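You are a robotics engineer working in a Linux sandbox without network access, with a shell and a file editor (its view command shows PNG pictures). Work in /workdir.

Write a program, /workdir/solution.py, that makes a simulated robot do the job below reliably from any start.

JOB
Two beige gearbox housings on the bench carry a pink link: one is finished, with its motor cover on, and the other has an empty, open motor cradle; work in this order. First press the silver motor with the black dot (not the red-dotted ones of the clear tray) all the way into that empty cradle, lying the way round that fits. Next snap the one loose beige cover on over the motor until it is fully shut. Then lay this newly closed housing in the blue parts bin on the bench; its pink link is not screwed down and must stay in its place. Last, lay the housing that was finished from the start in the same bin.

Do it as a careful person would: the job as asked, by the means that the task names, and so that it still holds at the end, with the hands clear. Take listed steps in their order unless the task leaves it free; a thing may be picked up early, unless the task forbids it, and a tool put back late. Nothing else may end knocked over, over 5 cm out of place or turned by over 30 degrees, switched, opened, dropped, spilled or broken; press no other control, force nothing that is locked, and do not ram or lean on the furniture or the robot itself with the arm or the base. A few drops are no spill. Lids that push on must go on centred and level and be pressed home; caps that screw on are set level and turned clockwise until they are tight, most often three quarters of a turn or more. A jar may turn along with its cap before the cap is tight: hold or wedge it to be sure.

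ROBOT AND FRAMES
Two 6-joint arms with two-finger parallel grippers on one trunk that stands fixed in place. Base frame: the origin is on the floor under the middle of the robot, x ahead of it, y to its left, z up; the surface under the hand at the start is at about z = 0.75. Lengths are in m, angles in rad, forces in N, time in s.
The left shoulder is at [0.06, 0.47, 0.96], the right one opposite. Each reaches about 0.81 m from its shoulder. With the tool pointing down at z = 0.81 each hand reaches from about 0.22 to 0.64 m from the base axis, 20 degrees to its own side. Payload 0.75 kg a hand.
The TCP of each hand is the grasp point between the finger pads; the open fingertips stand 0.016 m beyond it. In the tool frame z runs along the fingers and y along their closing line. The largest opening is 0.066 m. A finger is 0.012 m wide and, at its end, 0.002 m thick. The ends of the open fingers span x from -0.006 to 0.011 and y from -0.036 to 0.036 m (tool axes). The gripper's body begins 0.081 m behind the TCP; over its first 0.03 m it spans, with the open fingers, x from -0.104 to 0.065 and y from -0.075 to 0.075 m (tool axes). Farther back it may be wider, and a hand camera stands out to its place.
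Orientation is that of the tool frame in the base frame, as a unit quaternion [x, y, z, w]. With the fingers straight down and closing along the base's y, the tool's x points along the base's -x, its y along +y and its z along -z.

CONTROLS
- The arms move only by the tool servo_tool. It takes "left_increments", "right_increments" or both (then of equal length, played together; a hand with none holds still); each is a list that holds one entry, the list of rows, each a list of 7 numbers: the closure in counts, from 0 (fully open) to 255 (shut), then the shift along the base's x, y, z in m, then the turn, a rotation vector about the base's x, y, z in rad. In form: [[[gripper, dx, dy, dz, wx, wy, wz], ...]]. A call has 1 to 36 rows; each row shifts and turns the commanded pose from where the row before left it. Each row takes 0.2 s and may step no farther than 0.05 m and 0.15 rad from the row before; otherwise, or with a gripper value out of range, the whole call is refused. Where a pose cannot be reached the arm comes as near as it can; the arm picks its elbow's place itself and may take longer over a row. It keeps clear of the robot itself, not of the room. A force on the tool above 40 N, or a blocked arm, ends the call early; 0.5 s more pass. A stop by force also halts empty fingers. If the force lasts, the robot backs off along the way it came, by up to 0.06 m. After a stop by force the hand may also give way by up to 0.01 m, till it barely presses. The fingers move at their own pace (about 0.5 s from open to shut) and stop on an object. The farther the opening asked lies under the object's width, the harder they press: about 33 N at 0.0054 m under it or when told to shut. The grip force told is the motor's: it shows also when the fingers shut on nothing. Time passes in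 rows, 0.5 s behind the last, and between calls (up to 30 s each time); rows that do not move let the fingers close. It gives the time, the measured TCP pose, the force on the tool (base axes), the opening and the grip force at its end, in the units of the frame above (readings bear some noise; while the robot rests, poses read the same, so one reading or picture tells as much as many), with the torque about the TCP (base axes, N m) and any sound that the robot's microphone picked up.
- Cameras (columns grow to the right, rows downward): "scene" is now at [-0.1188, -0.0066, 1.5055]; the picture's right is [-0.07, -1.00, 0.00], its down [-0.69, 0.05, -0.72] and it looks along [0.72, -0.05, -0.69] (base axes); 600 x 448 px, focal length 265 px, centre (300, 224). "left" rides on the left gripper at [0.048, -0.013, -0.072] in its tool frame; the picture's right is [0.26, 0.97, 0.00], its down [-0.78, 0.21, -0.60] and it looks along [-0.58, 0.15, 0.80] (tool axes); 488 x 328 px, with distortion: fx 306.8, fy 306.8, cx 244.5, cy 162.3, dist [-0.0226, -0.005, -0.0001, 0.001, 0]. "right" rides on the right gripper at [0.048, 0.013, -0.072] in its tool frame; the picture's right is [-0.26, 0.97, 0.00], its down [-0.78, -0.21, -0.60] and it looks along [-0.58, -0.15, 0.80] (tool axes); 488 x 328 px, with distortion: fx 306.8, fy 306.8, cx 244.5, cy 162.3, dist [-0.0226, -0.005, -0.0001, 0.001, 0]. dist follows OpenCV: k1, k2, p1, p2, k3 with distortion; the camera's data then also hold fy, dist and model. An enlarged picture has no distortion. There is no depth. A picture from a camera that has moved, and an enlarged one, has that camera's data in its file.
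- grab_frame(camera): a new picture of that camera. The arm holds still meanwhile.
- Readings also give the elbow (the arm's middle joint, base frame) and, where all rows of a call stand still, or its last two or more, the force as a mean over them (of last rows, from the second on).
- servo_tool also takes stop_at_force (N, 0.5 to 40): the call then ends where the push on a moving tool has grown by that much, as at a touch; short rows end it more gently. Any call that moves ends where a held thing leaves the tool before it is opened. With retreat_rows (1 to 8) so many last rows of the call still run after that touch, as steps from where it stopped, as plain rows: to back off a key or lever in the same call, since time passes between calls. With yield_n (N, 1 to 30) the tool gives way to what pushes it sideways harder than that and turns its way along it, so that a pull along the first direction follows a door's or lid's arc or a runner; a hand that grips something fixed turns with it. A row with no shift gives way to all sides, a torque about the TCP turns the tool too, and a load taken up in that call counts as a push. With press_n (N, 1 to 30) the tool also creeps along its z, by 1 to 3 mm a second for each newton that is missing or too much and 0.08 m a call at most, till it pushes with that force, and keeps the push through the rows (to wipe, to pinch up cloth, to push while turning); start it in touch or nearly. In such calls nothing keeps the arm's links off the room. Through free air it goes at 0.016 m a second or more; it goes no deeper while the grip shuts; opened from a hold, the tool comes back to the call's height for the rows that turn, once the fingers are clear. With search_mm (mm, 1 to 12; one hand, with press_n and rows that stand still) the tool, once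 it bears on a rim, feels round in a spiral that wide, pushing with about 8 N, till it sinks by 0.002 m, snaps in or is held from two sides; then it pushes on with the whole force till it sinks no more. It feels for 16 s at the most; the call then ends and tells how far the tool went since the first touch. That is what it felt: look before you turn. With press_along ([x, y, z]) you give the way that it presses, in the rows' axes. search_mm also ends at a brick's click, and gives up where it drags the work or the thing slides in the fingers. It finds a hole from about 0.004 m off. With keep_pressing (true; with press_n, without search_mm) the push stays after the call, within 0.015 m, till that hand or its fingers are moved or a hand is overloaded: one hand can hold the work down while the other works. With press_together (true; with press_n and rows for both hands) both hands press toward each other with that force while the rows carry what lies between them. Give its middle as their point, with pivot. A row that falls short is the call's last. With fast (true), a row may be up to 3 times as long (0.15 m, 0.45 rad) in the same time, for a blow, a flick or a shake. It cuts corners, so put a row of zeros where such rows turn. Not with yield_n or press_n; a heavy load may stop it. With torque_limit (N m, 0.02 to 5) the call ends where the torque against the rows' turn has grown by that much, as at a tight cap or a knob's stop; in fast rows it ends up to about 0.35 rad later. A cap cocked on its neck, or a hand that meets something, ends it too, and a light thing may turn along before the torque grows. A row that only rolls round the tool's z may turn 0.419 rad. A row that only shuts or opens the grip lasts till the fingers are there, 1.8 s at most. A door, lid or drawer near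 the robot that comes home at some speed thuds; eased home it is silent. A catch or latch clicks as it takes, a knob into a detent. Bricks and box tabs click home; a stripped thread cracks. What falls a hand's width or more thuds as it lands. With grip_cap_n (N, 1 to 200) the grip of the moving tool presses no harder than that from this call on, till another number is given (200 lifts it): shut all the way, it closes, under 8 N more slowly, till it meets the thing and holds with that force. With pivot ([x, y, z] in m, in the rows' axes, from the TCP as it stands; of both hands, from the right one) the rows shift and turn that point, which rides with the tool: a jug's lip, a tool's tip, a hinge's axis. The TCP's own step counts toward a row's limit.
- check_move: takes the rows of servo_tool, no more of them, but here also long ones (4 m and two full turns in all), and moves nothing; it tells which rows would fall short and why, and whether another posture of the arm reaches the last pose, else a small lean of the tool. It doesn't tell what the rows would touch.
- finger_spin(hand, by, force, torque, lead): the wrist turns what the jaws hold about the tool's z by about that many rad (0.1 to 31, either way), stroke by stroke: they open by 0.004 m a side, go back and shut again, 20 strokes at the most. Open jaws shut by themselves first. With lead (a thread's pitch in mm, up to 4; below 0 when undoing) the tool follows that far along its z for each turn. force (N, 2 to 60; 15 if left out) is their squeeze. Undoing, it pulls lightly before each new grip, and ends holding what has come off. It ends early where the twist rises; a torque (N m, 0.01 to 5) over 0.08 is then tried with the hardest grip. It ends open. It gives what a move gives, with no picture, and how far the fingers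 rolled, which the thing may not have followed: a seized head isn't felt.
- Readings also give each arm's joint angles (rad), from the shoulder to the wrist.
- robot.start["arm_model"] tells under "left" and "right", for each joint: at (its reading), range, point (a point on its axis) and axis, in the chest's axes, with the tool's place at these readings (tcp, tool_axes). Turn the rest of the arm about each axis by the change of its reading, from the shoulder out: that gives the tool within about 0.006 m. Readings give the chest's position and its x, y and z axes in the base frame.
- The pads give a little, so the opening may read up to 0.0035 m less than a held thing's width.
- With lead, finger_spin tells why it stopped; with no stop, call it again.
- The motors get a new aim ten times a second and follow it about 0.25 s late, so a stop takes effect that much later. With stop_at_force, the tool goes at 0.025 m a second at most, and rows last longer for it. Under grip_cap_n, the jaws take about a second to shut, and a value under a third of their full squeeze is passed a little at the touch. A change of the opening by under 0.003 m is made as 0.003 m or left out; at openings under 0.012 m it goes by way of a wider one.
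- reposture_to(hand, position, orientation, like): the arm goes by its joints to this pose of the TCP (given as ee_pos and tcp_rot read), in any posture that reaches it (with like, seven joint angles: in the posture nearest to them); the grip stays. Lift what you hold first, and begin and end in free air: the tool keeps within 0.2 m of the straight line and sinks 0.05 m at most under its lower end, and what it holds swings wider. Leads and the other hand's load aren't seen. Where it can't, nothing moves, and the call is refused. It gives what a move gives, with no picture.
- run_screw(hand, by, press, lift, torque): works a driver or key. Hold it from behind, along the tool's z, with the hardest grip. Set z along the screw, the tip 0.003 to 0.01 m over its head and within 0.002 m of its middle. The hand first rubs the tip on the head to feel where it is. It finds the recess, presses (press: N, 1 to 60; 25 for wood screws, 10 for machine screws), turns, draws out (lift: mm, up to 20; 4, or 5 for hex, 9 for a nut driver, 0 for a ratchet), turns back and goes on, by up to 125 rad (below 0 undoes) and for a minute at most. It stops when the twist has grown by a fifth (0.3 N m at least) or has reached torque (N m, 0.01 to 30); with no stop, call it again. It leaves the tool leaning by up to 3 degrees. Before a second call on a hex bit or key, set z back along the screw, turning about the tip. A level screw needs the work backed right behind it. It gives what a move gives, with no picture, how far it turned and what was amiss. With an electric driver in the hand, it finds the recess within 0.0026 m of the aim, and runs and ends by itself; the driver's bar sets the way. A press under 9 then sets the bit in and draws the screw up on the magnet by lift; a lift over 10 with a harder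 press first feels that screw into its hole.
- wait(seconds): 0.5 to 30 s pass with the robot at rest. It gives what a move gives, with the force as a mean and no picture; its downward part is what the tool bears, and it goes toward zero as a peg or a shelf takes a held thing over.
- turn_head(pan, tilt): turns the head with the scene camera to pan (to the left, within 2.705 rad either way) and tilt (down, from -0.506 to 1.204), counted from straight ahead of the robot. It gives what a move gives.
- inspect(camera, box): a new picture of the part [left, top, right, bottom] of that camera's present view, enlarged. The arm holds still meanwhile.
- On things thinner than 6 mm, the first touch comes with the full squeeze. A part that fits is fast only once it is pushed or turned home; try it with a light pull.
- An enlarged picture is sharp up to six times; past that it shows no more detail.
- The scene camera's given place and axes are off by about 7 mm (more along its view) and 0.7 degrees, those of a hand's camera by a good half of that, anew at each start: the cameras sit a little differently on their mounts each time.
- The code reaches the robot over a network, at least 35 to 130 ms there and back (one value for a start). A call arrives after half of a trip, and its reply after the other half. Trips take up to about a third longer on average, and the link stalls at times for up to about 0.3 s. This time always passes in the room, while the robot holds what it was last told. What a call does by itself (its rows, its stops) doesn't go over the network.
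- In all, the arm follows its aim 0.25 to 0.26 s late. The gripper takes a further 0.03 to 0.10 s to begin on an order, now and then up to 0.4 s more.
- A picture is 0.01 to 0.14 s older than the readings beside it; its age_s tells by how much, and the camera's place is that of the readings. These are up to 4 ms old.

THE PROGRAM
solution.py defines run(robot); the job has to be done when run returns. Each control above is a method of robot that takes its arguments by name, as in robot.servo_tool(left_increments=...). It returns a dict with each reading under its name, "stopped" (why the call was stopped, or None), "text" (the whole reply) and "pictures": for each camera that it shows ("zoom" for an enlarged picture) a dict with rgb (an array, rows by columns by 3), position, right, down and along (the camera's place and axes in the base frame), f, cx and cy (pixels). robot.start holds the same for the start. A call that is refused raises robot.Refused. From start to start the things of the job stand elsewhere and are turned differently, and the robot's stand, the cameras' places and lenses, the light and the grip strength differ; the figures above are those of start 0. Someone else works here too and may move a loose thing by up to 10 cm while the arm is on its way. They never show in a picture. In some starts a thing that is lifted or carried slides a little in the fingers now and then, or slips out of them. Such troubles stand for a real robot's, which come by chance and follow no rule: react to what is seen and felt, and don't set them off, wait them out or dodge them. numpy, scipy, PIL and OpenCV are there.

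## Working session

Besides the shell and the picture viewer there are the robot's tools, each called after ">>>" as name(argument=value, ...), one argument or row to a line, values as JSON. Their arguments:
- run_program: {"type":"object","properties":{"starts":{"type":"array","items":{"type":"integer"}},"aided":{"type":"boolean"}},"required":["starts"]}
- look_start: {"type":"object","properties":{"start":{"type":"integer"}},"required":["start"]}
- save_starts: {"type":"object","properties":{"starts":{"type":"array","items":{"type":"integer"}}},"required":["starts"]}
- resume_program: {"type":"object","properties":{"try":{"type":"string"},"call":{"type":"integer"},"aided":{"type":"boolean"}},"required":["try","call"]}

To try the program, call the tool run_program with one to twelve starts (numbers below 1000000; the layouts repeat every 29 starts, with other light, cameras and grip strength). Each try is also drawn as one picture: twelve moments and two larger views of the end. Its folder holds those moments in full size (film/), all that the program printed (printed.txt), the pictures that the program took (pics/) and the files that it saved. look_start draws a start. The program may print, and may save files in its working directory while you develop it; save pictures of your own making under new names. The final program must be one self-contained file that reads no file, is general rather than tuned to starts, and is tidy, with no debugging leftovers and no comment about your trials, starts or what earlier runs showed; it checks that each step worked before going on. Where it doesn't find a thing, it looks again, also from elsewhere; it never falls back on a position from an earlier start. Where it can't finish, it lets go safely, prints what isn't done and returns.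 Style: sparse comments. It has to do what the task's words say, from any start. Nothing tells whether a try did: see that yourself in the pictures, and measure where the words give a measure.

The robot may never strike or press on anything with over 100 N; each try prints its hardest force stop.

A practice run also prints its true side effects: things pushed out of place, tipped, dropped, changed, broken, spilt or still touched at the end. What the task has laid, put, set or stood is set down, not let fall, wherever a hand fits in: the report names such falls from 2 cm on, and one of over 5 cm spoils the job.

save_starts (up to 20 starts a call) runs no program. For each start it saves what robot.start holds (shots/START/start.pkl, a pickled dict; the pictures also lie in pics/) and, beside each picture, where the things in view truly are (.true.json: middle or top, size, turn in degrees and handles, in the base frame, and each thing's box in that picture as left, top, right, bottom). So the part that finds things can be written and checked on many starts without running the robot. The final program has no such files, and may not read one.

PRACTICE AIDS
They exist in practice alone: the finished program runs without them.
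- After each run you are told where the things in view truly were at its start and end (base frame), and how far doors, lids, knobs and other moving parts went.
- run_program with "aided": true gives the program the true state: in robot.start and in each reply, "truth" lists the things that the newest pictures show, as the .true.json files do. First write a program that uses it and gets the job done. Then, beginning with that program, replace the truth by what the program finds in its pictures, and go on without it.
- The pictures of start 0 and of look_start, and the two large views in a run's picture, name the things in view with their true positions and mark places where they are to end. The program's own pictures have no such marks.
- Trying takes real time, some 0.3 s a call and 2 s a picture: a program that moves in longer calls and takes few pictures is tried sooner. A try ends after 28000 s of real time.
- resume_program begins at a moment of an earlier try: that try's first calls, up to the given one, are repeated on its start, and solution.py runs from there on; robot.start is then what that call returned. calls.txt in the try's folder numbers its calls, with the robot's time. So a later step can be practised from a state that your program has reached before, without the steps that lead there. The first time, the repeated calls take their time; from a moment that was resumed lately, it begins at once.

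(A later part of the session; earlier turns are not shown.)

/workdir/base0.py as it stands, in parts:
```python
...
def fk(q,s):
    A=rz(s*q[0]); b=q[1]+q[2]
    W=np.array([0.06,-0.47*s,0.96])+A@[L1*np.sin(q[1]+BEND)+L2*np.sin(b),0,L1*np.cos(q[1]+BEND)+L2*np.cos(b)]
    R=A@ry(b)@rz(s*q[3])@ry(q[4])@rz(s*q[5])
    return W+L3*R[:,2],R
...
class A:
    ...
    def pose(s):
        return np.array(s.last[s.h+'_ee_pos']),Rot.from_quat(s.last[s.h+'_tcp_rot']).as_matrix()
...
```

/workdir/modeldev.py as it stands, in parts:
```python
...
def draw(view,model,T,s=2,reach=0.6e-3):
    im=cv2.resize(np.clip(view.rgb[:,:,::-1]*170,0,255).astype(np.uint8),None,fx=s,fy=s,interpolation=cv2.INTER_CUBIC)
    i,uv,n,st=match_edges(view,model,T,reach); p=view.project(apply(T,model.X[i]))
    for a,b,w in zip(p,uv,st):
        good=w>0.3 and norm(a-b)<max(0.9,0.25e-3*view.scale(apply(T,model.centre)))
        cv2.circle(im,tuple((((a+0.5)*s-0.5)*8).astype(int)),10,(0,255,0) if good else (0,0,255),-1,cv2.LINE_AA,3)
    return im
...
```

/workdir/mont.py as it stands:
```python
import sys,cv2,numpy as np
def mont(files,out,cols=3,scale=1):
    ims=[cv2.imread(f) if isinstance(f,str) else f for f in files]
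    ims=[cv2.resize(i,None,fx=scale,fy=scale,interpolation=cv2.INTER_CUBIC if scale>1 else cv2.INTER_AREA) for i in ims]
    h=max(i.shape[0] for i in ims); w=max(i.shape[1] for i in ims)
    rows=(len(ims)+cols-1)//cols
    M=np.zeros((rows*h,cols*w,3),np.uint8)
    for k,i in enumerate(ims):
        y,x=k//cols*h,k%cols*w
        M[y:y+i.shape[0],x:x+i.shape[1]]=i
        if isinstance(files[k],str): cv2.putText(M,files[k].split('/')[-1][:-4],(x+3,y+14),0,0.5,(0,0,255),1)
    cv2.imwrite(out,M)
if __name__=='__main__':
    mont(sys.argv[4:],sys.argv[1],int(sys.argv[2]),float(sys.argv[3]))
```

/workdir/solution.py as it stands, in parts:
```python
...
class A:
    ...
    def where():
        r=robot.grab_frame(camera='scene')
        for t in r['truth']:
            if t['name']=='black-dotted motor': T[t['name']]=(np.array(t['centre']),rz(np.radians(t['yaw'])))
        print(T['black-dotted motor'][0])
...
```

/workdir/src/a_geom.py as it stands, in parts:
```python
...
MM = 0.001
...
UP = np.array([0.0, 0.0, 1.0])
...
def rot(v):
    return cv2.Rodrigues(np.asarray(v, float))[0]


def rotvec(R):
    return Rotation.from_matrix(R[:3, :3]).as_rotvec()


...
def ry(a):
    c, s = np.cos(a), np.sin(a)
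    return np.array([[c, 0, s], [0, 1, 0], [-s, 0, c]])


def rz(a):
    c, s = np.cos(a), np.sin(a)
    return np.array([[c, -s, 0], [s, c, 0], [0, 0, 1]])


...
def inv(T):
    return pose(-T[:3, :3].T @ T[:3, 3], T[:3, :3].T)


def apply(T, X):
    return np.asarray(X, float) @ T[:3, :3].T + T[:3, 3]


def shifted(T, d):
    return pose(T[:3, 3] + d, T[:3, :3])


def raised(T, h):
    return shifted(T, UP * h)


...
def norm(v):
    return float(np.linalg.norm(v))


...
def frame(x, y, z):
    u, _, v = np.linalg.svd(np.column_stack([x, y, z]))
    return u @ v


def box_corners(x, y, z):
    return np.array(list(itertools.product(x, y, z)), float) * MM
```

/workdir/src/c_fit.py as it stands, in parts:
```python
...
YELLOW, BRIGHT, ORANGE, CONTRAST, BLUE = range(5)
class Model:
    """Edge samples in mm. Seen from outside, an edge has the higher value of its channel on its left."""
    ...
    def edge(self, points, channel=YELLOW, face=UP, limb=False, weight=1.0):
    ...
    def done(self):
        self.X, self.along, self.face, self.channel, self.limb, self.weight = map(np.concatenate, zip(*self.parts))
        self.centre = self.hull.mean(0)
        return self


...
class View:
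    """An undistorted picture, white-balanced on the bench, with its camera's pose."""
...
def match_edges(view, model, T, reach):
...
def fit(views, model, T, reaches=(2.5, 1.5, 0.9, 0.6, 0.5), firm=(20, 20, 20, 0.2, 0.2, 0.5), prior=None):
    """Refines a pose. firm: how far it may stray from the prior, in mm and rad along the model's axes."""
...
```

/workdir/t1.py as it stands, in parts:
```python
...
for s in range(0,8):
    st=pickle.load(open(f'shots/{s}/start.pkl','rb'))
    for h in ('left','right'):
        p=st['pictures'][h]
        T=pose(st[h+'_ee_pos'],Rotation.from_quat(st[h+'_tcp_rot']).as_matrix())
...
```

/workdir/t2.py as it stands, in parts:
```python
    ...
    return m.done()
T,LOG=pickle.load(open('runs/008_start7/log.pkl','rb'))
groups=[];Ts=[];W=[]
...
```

View /workdir/v/a.png

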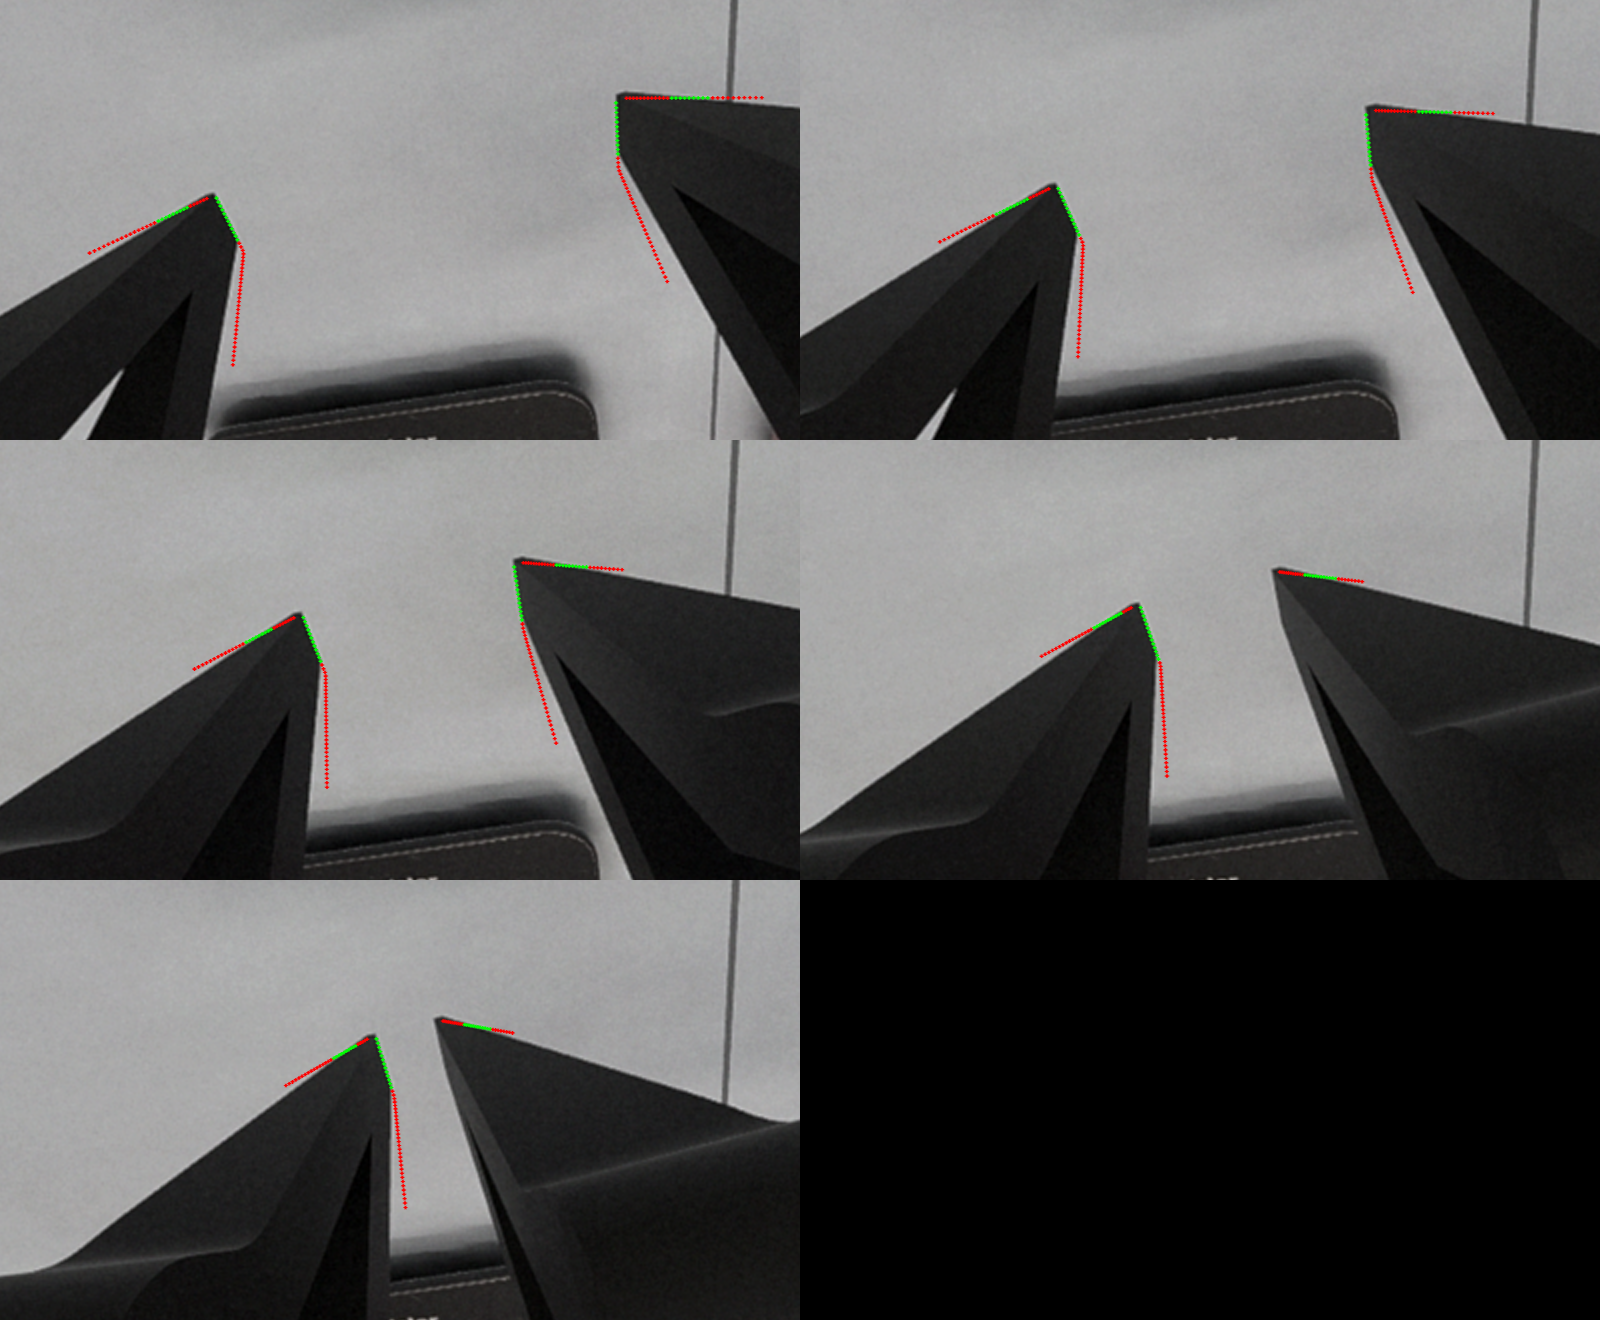

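```bash
cd /workdir; cat > t3.py <<'E'
exec(open('modeldev.py').read())
import base0
T,LOG=pickle.load(open('runs/007_start7/log.pkl','rb'))
for l in LOG[::4]:
    s=1 if l['hand']=='right' else -1
    p=l['pic'];C=pose(p['position'],frame(p['right'],p['down'],p['along']))
    pf,Rf=base0.fk(np.array(l['q'])[base0.J],s)
    print(l['hand'],((C[:3,3]-l['p']-l['R']@[0.048,0.013*s,-0.072])*1000).round(2),((l['p']-pf)*1000).round(2),np.degrees(rotvec(l['R']@Rf.T)).round(2),np.degrees(rotvec(l['R'].T@C[:3,:3])).round(2))
E
python3 t3.py
```

```text
right [1.26 0.45 0.  ] [ 0.11 -0.95  0.42] [-0.04  0.02 -0.12] [-25.73 -33.26 100.64]
right [ 1.3   0.31 -0.26] [-0.75 -0.38  0.85] [-0.08  0.17 -0.03] [-25.52 -33.3  100.76]
right [ 1.5   0.   -0.31] [-0.18 -0.59  0.18] [ 0.02  0.09 -0.16] [-25.66 -33.34 100.69]
right [ 1.3  -0.   -0.08] [-0.86 -0.34  0.16] [ 0.09  0.12 -0.08] [-25.53 -33.34 100.68]
right [ 0.93 -0.1  -0.52] [-0.66 -0.75  0.18] [-0.01  0.01 -0.03] [-25.74 -33.36 100.72]
right [0.9  0.11 0.23] [0.26 0.06 0.52] [ 0.12 -0.02 -0.18] [-25.66 -33.53 100.71]
right [0.74 0.33 0.27] [ 0.01 -0.75  0.82] [-0.07 -0.09 -0.09] [-25.75 -33.29 100.71]
right [ 0.46 -0.17 -0.19] [-0.31 -0.05  0.64] [ 0.03  0.01 -0.12] [-25.84 -33.35 100.66]
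right [ 0.17  0.07 -0.02] [ 0.82 -0.12  0.42] [-0.04 -0.07 -0.17] [-25.81 -33.26 100.66]
right [0.88 0.24 0.21] [ 0.09 -0.2   0.25] [ 0.02  0.07 -0.05] [-25.73 -33.18 100.78]
right [ 1.26 -0.15 -0.15] [-0.45 -0.28  0.56] [-0.07 -0.03  0.05] [-25.73 -33.4  100.7 ]
right [ 0.47  0.38 -0.05] [ 0.38 -0.62  0.13] [-0.13  0.05 -0.09] [-25.79 -33.26 100.76]
left [ 0.36 -0.73 -0.4 ] [-0.15  0.12  0.6 ] [-0.01  0.06  0.12] [-31.11 -23.89  72.44]
left [ 0.65 -0.03 -0.42] [-0.81  0.13  0.35] [-0.02  0.12  0.12] [-31.26 -23.85  72.4 ]
left [-0.23 -0.24 -0.33] [0.03 0.32 0.45] [-0.13 -0.13  0.11] [-31.2  -23.92  72.33]
left [ 0.65 -0.55 -0.51] [-0.43 -0.14  0.49] [-0.05 -0.06  0.12] [-31.21 -23.94  72.29]
left [ 0.45 -0.53 -0.77] [-0.3   0.93  0.27] [0.11 0.11 0.1 ] [-31.18 -23.95  72.4 ]
left [ 0.25 -0.1  -0.18] [-0.08  0.18  0.97] [-0.04  0.07  0.15] [-31.31 -23.92  72.44]
left [-0.13 -0.25 -0.39] [-0.14  0.08  0.39] [ 0.02 -0.02  0.1 ] [-31.17 -24.01  72.4 ]
```

```bash
cd /workdir; cat > ba4.py <<'E'
exec(open('modeldev.py').read())
FP=dict(w=5.2,ws=0.25,t=1.3,ts=0.38,gap=0,gs=0.02,z=16,x0=0)
def fingers(P,width):
    P=type('P',(),P); m=Model(0.8,box_corners((-6,6),(-33,33),(0,16)))
    for s in (-1,1):
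        y=s*(width/2+P.gap); L=22
        a=np.array([[P.w+P.ws*L,y+s*(P.t+P.ts*L),P.z-L],[P.w,y+s*P.t,P.z]]); b=np.array([[P.w,y,P.z],[-P.w,y,P.z]]); c=np.array([[-P.w,y,P.z],[-P.w-P.ws*L,y+s*P.gs*L,P.z-L]])
        for e,wt,n in ((a,1,24),(b,2,12),(c,1,24)):
            m.step=norm(e[1]-e[0])/n
            m.edge((e[::-1] if s>0 else e)+[P.x0,0,0],BRIGHT,face=(0,0,-1),weight=wt)
    return m.done()
MR={'right':rot(np.radians([-25.69,-33.33,100.72])),'left':rot(np.radians([-31.2,-23.92,72.4]))}
MT={h:pose([0.048,0.013*s,-0.072],MR[h]) for h,s in (('right',1),('left',-1))}
T,LOG=pickle.load(open('runs/008_start7/log.pkl','rb'))
G=[[(View(l['pic'],MT['right']),l['width']*1000) for l in LOG[5:10]]]
for s in range(29):
    st=pickle.load(open(f'shots/{s}/start.pkl','rb'))
    for h in ('left','right'):
        p=dict(st['pictures'][h]); K=np.array([[p['f'],0,p['cx']-0.5],[0,p['fy'],p['cy']-0.5],[0,0,1]])
        p['rgb']=cv2.undistort(p['rgb'],K,np.array(p['dist']))
        G.append([(View(p,MT[h]),st[h+'_width']*1000)])
Ts=[]
for g in G:
    v,w=g[0]; m=fingers(FP,w)
    best=max((fit([v],m,pose(np.array(d)*MM),(6,4,2,1,0.6),(8,8,8,0.003,0.003,0.003),np.eye(4)) for d in ((0,0,0),(4,0,0),(-4,0,0),(0,4,0),(0,-4,0))),key=lambda f:f.score)
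    Ts.append(best.T)
P=FP; keys=[k for k in P if k not in ()]
for reach in (2,1.5,1,0.7,0.5,0.5,0.4):
    Js=[];rs=[];ws=[];so=[]
    for k,g in enumerate(G):
        for v,w in g:
            m=fingers(P,w); i,uv,n,st=match_edges(v,m,Ts[k],reach*MM)
            C=inv(v.T)@Ts[k]; Y=apply(C,m.X[i]); kk_=v.f/Y[:,2:]
            r=((uv-v.c-kk_*Y[:,:2])*n).sum(1)
            gg=kk_*np.column_stack([n,-(n*Y[:,:2]).sum(1)/Y[:,2]])@C[:3,:3]
            Jm=np.zeros((len(i),len(keys)+6*len(G)))
            for a,kk in enumerate(keys):
                Q=dict(P); Q[kk]+=1e-5; Jm[:,a]=(gg*((fingers(Q,w).X-m.X)/1e-5)[i]).sum(1)
            Jm[:,len(keys)+6*k:len(keys)+6*k+6]=np.hstack([gg,np.cross(m.X[i],gg)])
            Js.append(Jm);rs.append(r);ws.append(st*m.weight[i]*(5 if k==0 else 1));so.append(np.maximum(0.22*reach*MM*kk_[:,0],0.5))
    Jm=np.vstack(Js);r=np.concatenate(rs);w0=np.concatenate(ws);so=np.concatenate(so); x=np.zeros(Jm.shape[1])
    cur=np.r_[np.zeros(len(keys)),np.concatenate([np.r_[t[:3,3],rotvec(t)] for t in Ts])]
    reg=np.r_[np.full(len(keys),1e-2),np.tile([1/0.003**2]*3+[1/0.005**2]*3,len(G))]*0.5
    for it in range(6):
        e=r-Jm@x; w=w0/(1+(e/so)**2)**1.5
        x=np.linalg.solve(Jm.T@(Jm*w[:,None])+np.diag(reg),Jm.T@(w*r)-reg*cur)
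    for a,kk in enumerate(keys): P[kk]+=x[a]
    for k in range(len(G)):
        d=x[len(keys)+6*k:][:6]; Ts[k]=Ts[k]@pose(d[:3],rot(d[3:]))
    print(reach,np.median(np.abs(e[w0>0.3])),{k:round(float(v),3) for k,v in P.items()})
D=np.array([np.r_[t[:3,3]*1000,np.degrees(rotvec(t))] for t in Ts]); np.set_printoptions(suppress=True,precision=2,linewidth=150)
print(D[:20],D.mean(0),D.std(0))
print([round(fit([g[0][0]],fingers(P,g[0][1]),t,(0.5,),(8,8,8,.003,.003,.003)).score,2) for g,t in zip(G,Ts)])
mont([draw(v,fingers(P,w),Ts[0])[60:500,100:900] for v,w in G[0]]+[draw(G[k][0][0],fingers(P,G[k][0][1]),Ts[k])[60:500,100:900] for k in (1,2,3)],'v/a.png',2,0.8)
E
python3 ba4.py
```

```text
2 0.16418894920670174 {'w': 4.892, 'ws': 0.265, 't': 2.943, 'ts': 0.269, 'gap': 0.105, 'gs': 0.065, 'z': 18.157, 'x0': 1.544}
1.5 0.14097518286449057 {'w': 4.911, 'ws': 0.26, 't': 2.662, 'ts': 0.292, 'gap': 0.086, 'gs': 0.064, 'z': 18.153, 'x0': 1.589}
1 0.14928407684808886 {'w': 4.936, 'ws': 0.254, 't': 2.513, 'ts': 0.304, 'gap': 0.088, 'gs': 0.061, 'z': 18.151, 'x0': 1.645}
0.7 0.13400936157523557 {'w': 4.971, 'ws': 0.246, 't': 2.327, 'ts': 0.324, 'gap': 0.082, 'gs': 0.058, 'z': 18.118, 'x0': 1.716}
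0.5 0.13052098355619052 {'w': 4.965, 'ws': 0.247, 't': 2.334, 'ts': 0.319, 'gap': 0.078, 'gs': 0.058, 'z': 18.103, 'x0': 1.731}
0.5 0.12923740975752393 {'w': 4.973, 'ws': 0.246, 't': 2.276, 'ts': 0.322, 'gap': 0.072, 'gs': 0.058, 'z': 18.088, 'x0': 1.748}
0.4 0.13263319446763655 {'w': 4.967, 'ws': 0.246, 't': 2.28, 'ts': 0.321, 'gap': 0.063, 'gs': 0.057, 'z': 18.055, 'x0': 1.765}
[[ 0.16  4.68 -2.65  0.37  0.06 -0.07]
 [-1.66 -1.28  1.42 -0.05  0.21  0.  ]
 [ 3.38 -2.66  0.38  0.21  0.26 -0.1 ]
 [-0.44 -1.35  6.76  0.02  0.07 -0.03]
 [-2.36 -1.76  0.96  0.24  0.05 -0.06]
 [-0.38 -1.19  1.88 -0.38  0.34  0.39]
 [ 4.4  -1.14 -5.77  0.33  0.29 -0.27]
 [-5.89 -0.79 -1.27 -0.36 -0.05  0.13]
 [-4.16  2.65  7.57  0.19  0.03 -0.38]
 [-2.3  -3.93 -1.94 -0.   -0.01  0.04]
 [-1.57  2.99  0.26  0.12  0.13 -0.01]
 [-1.06  0.73  1.54 -0.23  0.17  0.04]
 [ 4.88 -0.03  1.81  0.24  0.45 -0.24]
 [-0.25  0.51 -3.08 -0.28  0.01  0.11]
 [-1.19 -1.56 -5.47  0.33 -0.19  0.  ]
 [-0.22 -2.66 -1.86 -0.02  0.17 -0.  ]
 [-0.04  4.48 -2.36 -0.03  0.13 -0.23]
 [ 0.55  0.78 -0.78 -0.35  0.22  0.1 ]
 [-2.42  2.21 -1.9   0.3   0.01 -0.35]
 [-0.4  -4.83 -4.61 -0.27  0.15  0.24]] [ 0.    0.01 -0.    0.01  0.16 -0.04] [3.19 2.46 4.07 0.26 0.15 0.24]
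[np.float64(1.0), np.float64(0.98), np.float64(0.98), np.float64(0.47), np.float64(0.9), np.float64(0.92), np.float64(0.94), np.float64(0.97), np.float64(0.85), np.float64(0.09), np.float64(0.94), np.float64(0.83), np.float64(0.95), np.float64(0.93), np.float64(0.76), np.float64(0.97), np.float64(0.78), np.float64(0.94), np.float64(0.67), np.float64(0.94), np.float64(0.89), np.float64(0.97), np.float64(0.78), np.float64(0.97), np.float64(0.91), np.float64(0.85), np.float64(0.94), np.float64(0.9), np.float64(0.43), np.float64(0.86), np.float64(0.97), np.float64(0.97), np.float64(0.86), np.float64(0.47), np.float64(0.88), np.float64(0.94), np.float64(0.93), np.float64(0.94), np.float64(0.56), np.float64(0.45), np.float64(0.76), np.float64(0.95), np.float64(0.92), np.float64(0.88), np.float64(0.72), np.float64(0.63), np.float64(0.74), np.float64(0.77), np.float64(0.75), np.float64(1.0), np.float64(0.75), np.float64(0.99), np.float64(0.92), np.float64(0.94), np.float64(0.93), np.float64(0.93), np.float64(0.94), np.float64(0.97), np.float64(0.85)]
```

View /workdir/v/a.png

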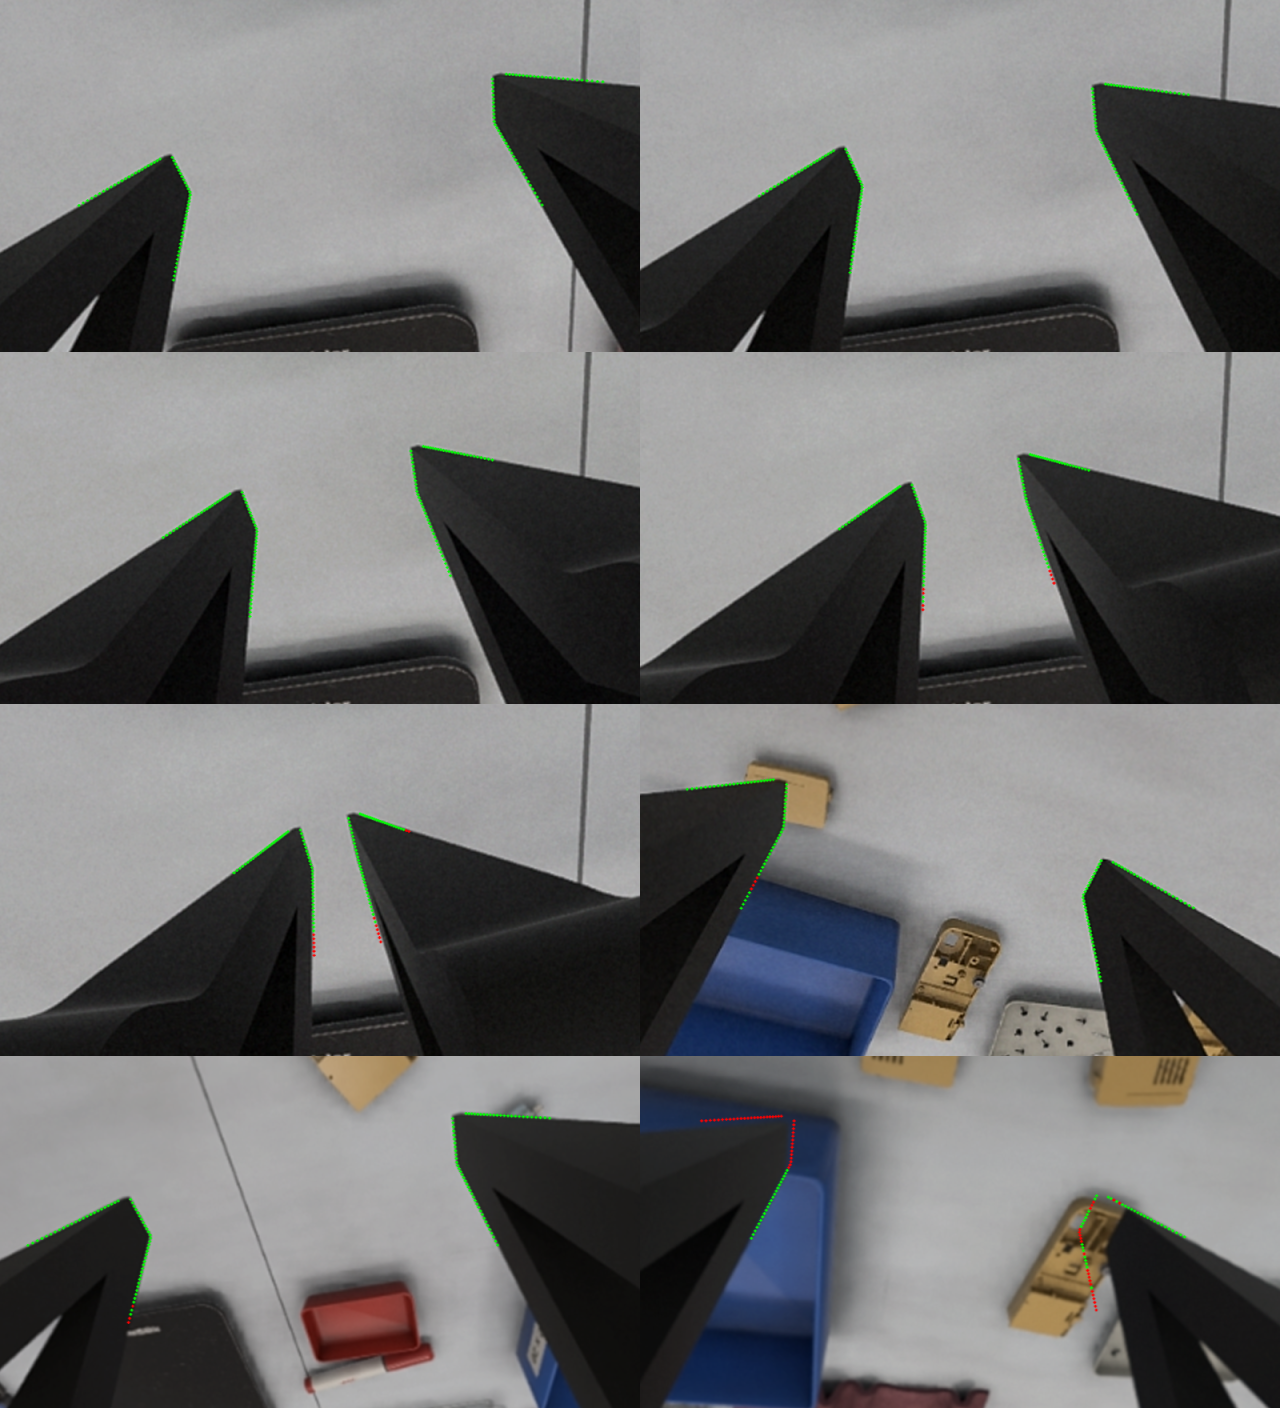

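View /workdir/runs/007_start7/film.png

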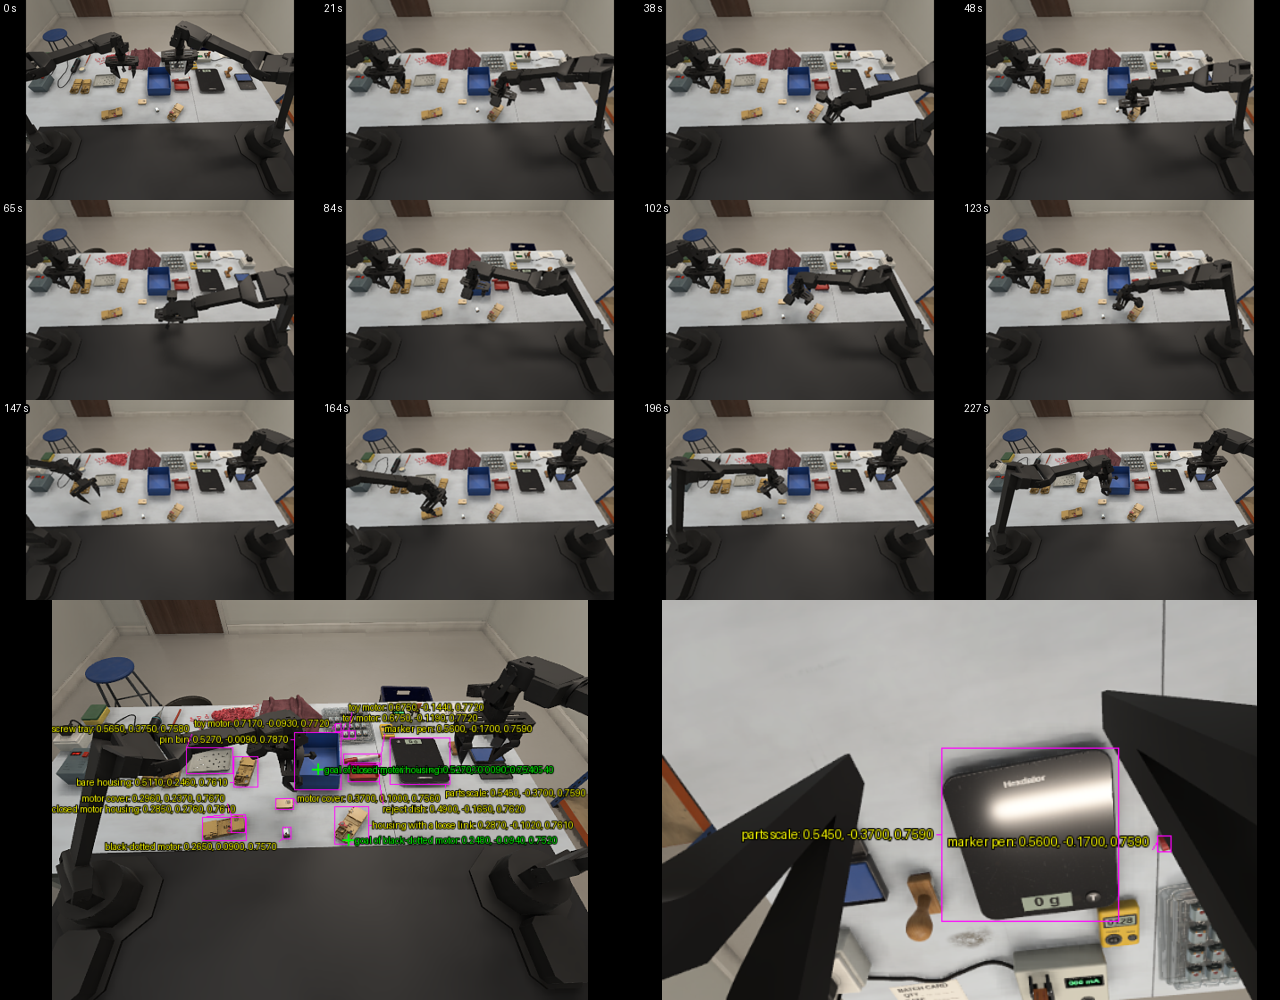

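```bash
cd /workdir; ls runs/007_start7/film; python3 -c "
import pickle
st=pickle.load(open('shots/0/start.pkl','rb')); print(st['text'][:3000])"
```

```text
00_0s.png
01_21s.png
02_38s.png
03_48s.png
04_65s.png
05_84s.png
06_102s.png
07_123s.png
08_147s.png
09_164s.png
10_196s.png
11_227s.png
time: 0.0
left_ee_pos: [0.3779, 0.1784, 1.0027]
left_tcp_rot: [0.0, 1.0, 0.003, -0.004]
left_force: [0.5, 0.2, 1.0]
left_ft_torque: [0.05, 0.04, 0.0]
left_width: 0.0661
left_grip_force: 0.0
left_joint angles: [0.742, 0.264, 0.0, 1.414, 0.002, 1.477, 0.74]
left_elbow: [0.16, 0.3789, 1.2341]
right_ee_pos: [0.3254, -0.1401, 1.0269]
right_tcp_rot: [-0.001, 1.0, -0.005, -0.004]
right_force: [0.2, 1.4, -0.4]
right_ft_torque: [-0.03, 0.01, -0.01]
right_width: 0.0661
right_grip_force: 0.1
right_joint angles: [0.894, 0.229, 0.0, 1.382, 0.0, 1.543, 0.892]
right_elbow: [0.139, -0.3719, 1.239]
chest position: [0.0001, -0.0001, 0.9602]
chest axes: [[1.0, 0.0, 0.0], [0.0, 1.0, 0.0], [0.0, 0.0, 1.0]]
head pan, tilt: [-0.075, 0.761]
```

```bash
cd /workdir; python3 -c "
import pickle
print(pickle.load(open('CP.pkl','rb')))
print(pickle.load(open('HP.pkl','rb'))[0])"; cat ba3.py | head -40; sed -n 1,40p runs/006_start7/printed.txt; cat runs/006_start7/solution.py | tail -30
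```

```text
({'W': 26.0, 'D': np.float64(17.56586576975662), 'r': np.float64(3.440593291423231), 'top': 12.5, 'sx': np.float64(-19.3468251314112), 'sp': np.float64(3.625314877824355), 'sw': np.float64(0.6895859698881641), 'sy0': np.float64(-9.060641000785244), 'sy1': np.float64(4.519873391914341), 'low': np.float64(4.046351215668819), 'lr': 10, 'ly': np.float64(17.671069163405207), 'lw': np.float64(25.861031498934864)}, {'ox': np.float64(-0.03139231024162603), 'oy': np.float64(42.2986874783408), 'oz': np.float64(9.756060662598175), 'W': np.float64(25.912892385977848), 'D': np.float64(17.638966774453692), 'sx': np.float64(-19.129634662796867), 'sp': np.float64(3.61383713232284)}, {'R': np.float64(10.539157319653112), 'H': np.float64(7.909654780043793), 'f': -12.5, 'c': np.float64(7.174532141557112), 'b': 12.5, 'dy': np.float64(4.298491123365689), 'dr': np.float64(3.0396734869285305), 'sy': np.float64(-10.26969470812953), 'sw': np.float64(4.1405201694521345), 'sh': np.float64(0.523656791662374), 'tx': np.float64(4.603062390167953), 'tw': np.float64(1.0037015925599202), 't0': np.float64(8.863054214073793), 't1': np.float64(12.506007350208034), 'tz': np.float64(15.636084730397105), 'pr': 2.9, 'p0': -20.5, 'p1': -15, 'cR': np.float64(10.34541219808346), 'cH': 7.5})
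{'W': np.float64(25.97663199818251), 'rim': np.float64(13.389192695733655), 'r': np.float64(10.47957545903391), 't': np.float64(1.624975634840979), 'box': np.float64(19.1611175377487), 'by': np.float64(-18.38294238976242), 'br': np.float64(3.815808209300037), 'deck': np.float64(9.438440811576838), 'hx': np.float64(-17.019772924777836), 'hy': np.float64(12.988759140760909), 'hr': np.float64(1.42409966881765), 'p0': np.float64(-16.505625082304395), 'p1': np.float64(-9.490492346108343), 'p2': np.float64(16.646950164442334), 'u0': np.float64(-4.779998919848863), 'u1': np.float64(5.754210764546069), 'u2': np.float64(-0.5916488436915011), 'u3': np.float64(8.772006301399168), 'u4': np.float64(4.234249557848642), 'u5': np.float64(1.620509400971653), 'u6': np.float64(6.298654871116426), 'uz': np.float64(9.555095375932115), 's0': np.float64(15.091374103243826), 's1': np.float64(16.87638759842024), 's2': np.float64(-39.738624586262304), 's3': np.float64(-29.73670962723128), 'lx': np.float64(-23.555446230480317), 'ly': np.float64(-30.414604453285207), 'lr': np.float64(0.71025525797474), 'bx': np.float64(7.004737665958543), 'bby': np.float64(38.99641895165882), 'bz': np.float64(19.45102823311859), 'bo': np.float64(3.6800011013030276), 'bi': np.float64(1.9056686644054108), 'cx': np.float64(19.03624030122855), 'cy': np.float64(51.974297436671684), 'cz': np.float64(14.423467284551009), 'co': np.float64(2.478751374396073), 'ci': np.float64(0.9015416456698386), 'w0': np.float64(-2.0395995151411865), 'w1': np.float64(-0.6012332202170017), 'wz': np.float64(11.512998082669807), 'wy': np.float64(54.28937971559198), 'fx': np.float64(-21.069579158091898), 'fy': np.float64(-10.927318790445804), 'fz': np.float64(14.50974538461196), 'dy': np.float64(24.200000000012047)}
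exec(open('modeldev.py').read())
import time, vz
np.set_printoptions(precision=2,suppress=True,linewidth=200)
HP,TH=pickle.load(open('HP.pkl','rb'))
T,L=pickle.load(open('runs/007_start7/log.pkl','rb'))
def init(G,m,T0,span=0.022,keep=2,grain=1.0,**k):
    Ts=[]
    for g in G:
        fs=[fit(g,m,S,**k) for S in seek(g[0],m,T0,span,np.radians([-5,0,5]),keep,grain)]
        f=max(fs,key=lambda f:f.score); print(round(f.score,2),(inv(T0)@f.T)[:3,3]*1000,np.degrees(rotvec(inv(T0)@f.T)))
        Ts.append(f.T)
    return Ts
c,Ro=T['motor cover']; T0=pose(np.r_[c[:2],BENCH],Ro)
G=[[View(L[k]['pic'])] for k in range(64,75)]
Ts=init(G,cover(CP),T0)
for i in range(2): ba(G,Ts,lambda P,k:cover(P),CP,fixed=('top','W','lr'))
m=cover(CP); print([round(float(fit(g,m,S).score),2) for g,S in zip(G,Ts)])
ims=[draw(G[k][0],m,Ts[k],1.1) for k in (1,7,9)]
c,Ro=T['closed motor housing']; T0=pose(np.r_[(c+Ro@[-0.003,0,0])[:2],BENCH],Ro)
G=[]
for k in range(46,64,2):
    v=View(L[k]['pic']); G.append([v,View(L[k+1]['pic'],white=v.white)])
XP=dict(ox=0,oy=42.5,oz=10.2,W=CP['W'],D=CP['D'],sx=CP['sx'],sp=CP['sp'])
def closed(P,k=0): return cover(dict(CP,**{a:P[a] for a in('W','D','sx','sp')}),housing(HP,True),(P['ox'],P['oy'],P['oz']))
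Ts=init(G,closed(XP),T0)
for i in range(2): ba(G,Ts,closed,XP)
m=closed(XP); print([round(float(fit(g,m,S).score),2) for g,S in zip(G,Ts)])
ims+=[draw(G[k][1],m,Ts[k],1.1) for k in (0,2,8)]
pickle.dump(Ts,open('Tclosed.pkl','wb'))
T2,L2=pickle.load(open('runs/008_start7/log.pkl','rb'))
c,Ro=T2['black-dotted motor']; T0=pose(np.r_[(c+Ro@[0,0.002,0])[:2],BENCH],Ro)
G=[[View(L2[k]['pic'])] for k in range(12,25)]
Ts=init(G,motor(MP),T0,keep=3,grain=0.5,reaches=(1.2,0.8,0.6,0.4),firm=(20,20,6,.05,.05,.5))
for i in range(2): ba(G,Ts,lambda P,k:motor(P),MP,fixed=('f','b','pr','p0','p1','cH'),reaches=(0.6,0.5,0.4,0.3))
m=motor(MP); print([round(float(fit(g,m,S,(0.5,0.4)).score),2) for g,S in zip(G,Ts)])
ims+=[draw(G[k][0],m,Ts[k],1.1) for k in (0,5,11)]
pickle.dump((CP,XP,MP),open('CP.pkl','wb'))
mont(ims,'v/a.png',3)
S=[]
for k in range(18):
        s.r=robot; s.h=h; s.last=robot.start; s.g=0; s.p,s.R=s.pose(); s.R=down(0); s.K=Kin(robot.start['arm_model'][h])
    def pose(s):
        return np.array(s.last[s.h+'_ee_pos']),Rot.from_quat(s.last[s.h+'_tcp_rot']).as_matrix()
    def q(s): return np.array(s.last[s.h+'_joint angles'])[J]
    def log(s,tag):
        LOG.append((tag,s.h,s.p.copy(),s.R.copy(),{k:v for k,v in s.last.items() if k not in('pictures','truth')}))
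    def go(s,p,R,tag='',pad=0,**k):
        d=np.array(p)-s.p; w=Rot.from_matrix(R@s.R.T).as_rotvec()
        n=int(max(np.linalg.norm(d)/0.04,np.linalg.norm(w)/0.14))+1
        rows=[[s.g,*(d/n),*(w/n)] for i in range(n)]+[[s.g,0,0,0,0,0,0]]*pad
        s.last=s.r.servo_tool(**{s.h+'_increments':[[list(map(float,r)) for r in rows]]},**k)
        s.p=np.array(p,float); s.R=R
        s.log(tag)
    def wait(s,t):
        s.last=s.r.wait(seconds=t); s.log('wait')

def run(robot):
    R=A(robot,'right'); L=A(robot,'left')
    L.go([0.3,0.35,1.0],down(0))
    p0=np.array([0.30,-0.03,0.84]); R0=down(0.5)
    R.go(p0,R0,'init')
    for t in (0.5,0.5,1,2,4,8): R.wait(t)
    for i in range(4): R.go(p0,R0,'hold')
    q=R.K.ik(p0,R0,R.q())
    for j,steps in ((5,[20,20,-20,-20]),(1,[8]*3+[-8]*7),(2,[6]*6+[-6]*6),(4,[5]*5+[-5]*5)):
        for d in steps:
            q[j]+=d*1e-3
            R.go(*R.K.fk(q)[:2],'j%d'%j)
        R.wait(0.5); R.wait(2)
    pickle.dump((robot.start['arm_model'],LOG),open('log.pkl','wb'))
```

```bash
cd /workdir; cat > src/b_kin.py <<'E'
# ---------------------------------------------------------------- arm kinematics, for the point between the fingertips

SIDE = {"right": 1, "left": -1}
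TIP = pose((2.5 * MM, 0, 16 * MM))
UPPER_ARM, FOREARM, WRIST, ELBOW_BEND = 0.30594, 0.3, 0.2, 0.1974
LOWEST = np.array([-3.05, -1.81, 0.035, -3.05, -1.83, -3.05])
HIGHEST = np.array([3.05, 1.2217, 3.1, 3.05, 2.199, 3.05])
DOWN = np.diag([-1.0, 1.0, -1.0])


def shoulder(side):
    return np.array([0.06, -0.47 * side, 0.96])


def forward(q, side):
    a, b = q[1] + ELBOW_BEND, q[1] + q[2]
    swing = rz(side * q[0])
    wrist = shoulder(side) + swing @ [UPPER_ARM * np.sin(a) + FOREARM * np.sin(b), 0,
                                      UPPER_ARM * np.cos(a) + FOREARM * np.cos(b)]
    R = swing @ ry(b) @ rz(side * q[3]) @ ry(q[4]) @ rz(side * q[5])
    return pose(wrist + WRIST * R[:, 2], R) @ TIP


def inverse(T, side):
    """Joint angles for a pose; the arm is stretched towards one that is too far."""
    R = T[:3, :3]
    d = T[:3, 3] - R @ (TIP[:3, 3] + UP * WRIST) - shoulder(side)
    swing = np.arctan2(d[1], d[0])
    bend = np.arccos(np.clip((d @ d - UPPER_ARM ** 2 - FOREARM ** 2) / (2 * UPPER_ARM * FOREARM), -1, 1))
    a = np.arctan2(np.hypot(d[0], d[1]), d[2]) - np.arctan2(FOREARM * np.sin(bend), UPPER_ARM + FOREARM * np.cos(bend))
    M = (rz(swing) @ ry(a + bend)).T @ R
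    return np.array([side * swing, a - ELBOW_BEND, bend + ELBOW_BEND, side * np.arctan2(M[1, 2], M[0, 2]),
                     np.arccos(np.clip(M[2, 2], -1, 1)), side * np.arctan2(M[2, 1], -M[2, 0])])


def jacobian(q, side):
    T = forward(q, side)
    return np.column_stack([forward(q + d, side)[:3, 3] - T[:3, 3] for d in np.eye(6) * 1e-5]) / 1e-5


def leeway(T, side):
    """How far, in rad, a pose stays from the joints' limits and from a stretched elbow or wrist."""
    q = inverse(T, side)
    return min((q - LOWEST).min(), (HIGHEST - q).min(), q[2] - ELBOW_BEND - 0.2, q[4] - 0.25)


def blend(A, B, t):
    return pose(A[:3, 3] + t * (B - A)[:3, 3], rot(t * rotvec(B[:3, :3] @ A[:3, :3].T)) @ A[:3, :3])


def apart(A, B):
    return norm((B - A)[:3, 3]), norm(rotvec(B[:3, :3] @ A[:3, :3].T))


def line(A, B, side, pace=0.03):
    """Poses from A to B: the tip goes straight, the hand turns as its joints do, eased in and out."""
    qa, qb = inverse(A, side), inverse(B, side)
    n = max(1, int(np.ceil(1.3 * max(norm((B - A)[:3, 3]) / pace, np.abs(qb - qa).max() / (4 * pace)) - 0.2)))
    t = np.arange(1, n + 1) / n
    t = t - 0.3 * np.sin(2 * np.pi * t) / (2 * np.pi)
    turn = (lambda s: blend(A, B, s)) if np.abs(qb - qa).max() < 0.6 else (lambda s: forward(qa + s * (qb - qa), side))
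    return [pose(A[:3, 3] + s * (B - A)[:3, 3], turn(s)[:3, :3]) for s in t[:-1]] + [B]


E
cat > armtest.py <<'E'
class Arm:
    def __init__(self, robot, name):
        self.robot, self.name, self.side = robot, name, SIDE[name]
        self.last=robot.start
        self.aim = pose(self.read()[:3,3], DOWN)
        self.lead = np.array([[0, 0, 0.018, 0, 0, 0], [0.003, 0.02, 0.01, 0.0015, 0.004, 0.006]]).T
        self.doubt = np.array([np.diag([0.01 ** 2, (0.2 * b) ** 2]) for b in self.lead[:, 1]])
        self.closure = 0
    def read(self):
        r=self.last
        return pose(r[self.name + "_ee_pos"], Rotation.from_quat(r[self.name + "_tcp_rot"]).as_matrix()) @ TIP
    def play(self, aims, **options):
        rows = []
        for T in aims:
            A, B = self.aim @ inv(TIP), T @ inv(TIP)
            step = np.r_[(B - A)[:3, 3], rotvec(B[:3, :3] @ A[:3, :3].T)]
            n = int(max(norm(step[:3]) / 0.049, norm(step[3:]) / 0.148)) + 1
            rows += [[self.closure, *map(float, step / n)]] * n
            self.aim = T
        for i in range(0, len(rows), 36):
            self.last = self.robot.servo_tool(**{self.name + "_increments": [rows[i:i + 36]]}, **options)
            if self.last["stopped"]:
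                print('STOP',self.last['stopped'])
                self.aim = self.read()
                return False
        return True
    def follow(self, poses, hold=2, centre=True):
        start = q = inverse(self.read(), self.side)
        way, aims = np.zeros(6), []
        for T in poses:
            step = inverse(T, self.side) - q
            way = np.where(np.abs(step) > 3e-4, np.sign(step), way)
            q = q + step
            aims.append(q + self.lead[:, 0] + way * self.lead[:, 1])
        last = aims[-1]
        aims += [last] * hold + ([q + self.lead[:, 0]] if centre else [])
        done = self.play([forward(a, self.side) for a in aims])
        end = inverse(self.read(), self.side)
        LOG.append((start,q,way,last,end,self.lead.copy(),hold,centre))
        for j in np.flatnonzero(way):
            self.doubt[j, 0, 0] += (0.02 * norm((q - start)[1:5])) ** 2 + 0.0003 ** 2
            h = np.array([1, way[j]])
            gain = self.doubt[j] @ h / (h @ self.doubt[j] @ h + 0.001 ** 2)
            self.lead[j] += gain * (last[j] - end[j] - h @ self.lead[j])
            self.doubt[j] -= np.outer(gain, h @ self.doubt[j])
        return done
    def go(self,T,pace=0.03,**k):
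        r=self.follow(line(self.read(),T,self.side,pace),**k)
        E=self.read(); return (E-T)[:3,3]*1000,np.degrees(rotvec(E[:3,:3]@T[:3,:3].T))
LOG=[]
def run(robot):
    import pickle
    np.set_printoptions(precision=2,suppress=True,linewidth=200)
    R,L=Arm(robot,'right'),Arm(robot,'left')
    L.go(pose((0.3,0.35,0.95),DOWN)); R.last=L.last
    rng=np.random.default_rng(1)
    T0=pose((0.32,-0.05,0.85),rz(0.4)@DOWN)
    for i in range(3): print('init',*R.go(T0))
    for hold,centre in ((2,True),(0,False),(4,True)):
        for size in (30,10,3,1):
            for i in range(5):
                A=R.read()
                T=shifted(T0,rng.normal(size=3)*size*MM*0.6) if size>=10 else shifted(A,rng.normal(size=3)*size*MM*0.6)
                print(hold,centre,size,(T-A)[:3,3]*1000,*R.go(T,hold=hold,centre=centre))
        A=R.read(); R.last=robot.wait(seconds=5); print('creep',(R.read()-A)[:3,3]*1000)
    print(R.lead*1000)
    pics=[]
    for yaw in (0,90,170,-90):
        T=pose((0.33,-0.1,0.80),rz(np.radians(yaw))@DOWN)
        R.go(raised(T,0.05)); R.go(T)
        rows=[[0,0,0,-0.04,0,0,0]]+[[0,-0.01,0,0,0,0,0]]*22
        print(yaw,R.aim[:3,3],robot.check_move(right_increments=[rows])['text'])
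    for p,yaw in (((0.30,-0.1,0.95),170),((0.40,-0.1,0.85),170),((0.22,-0.1,1.0),170)):
        R.go(pose(p,rz(np.radians(yaw))@DOWN))
        pics.append(robot.inspect(camera='right',box=[0,0,488,328])['pictures']['zoom'])
    for tilt in (0.55,0.9,1.2):
        print(robot.turn_head(pan=0.0,tilt=tilt).keys())
        pics.append(robot.inspect(camera='scene',box=[0,0,600,448])['pictures']['zoom'])
    pickle.dump((LOG,pics),open('log.pkl','wb'))
E
cat src/a_geom.py src/b_kin.py armtest.py > solution.py
```

```text
(no output)
```

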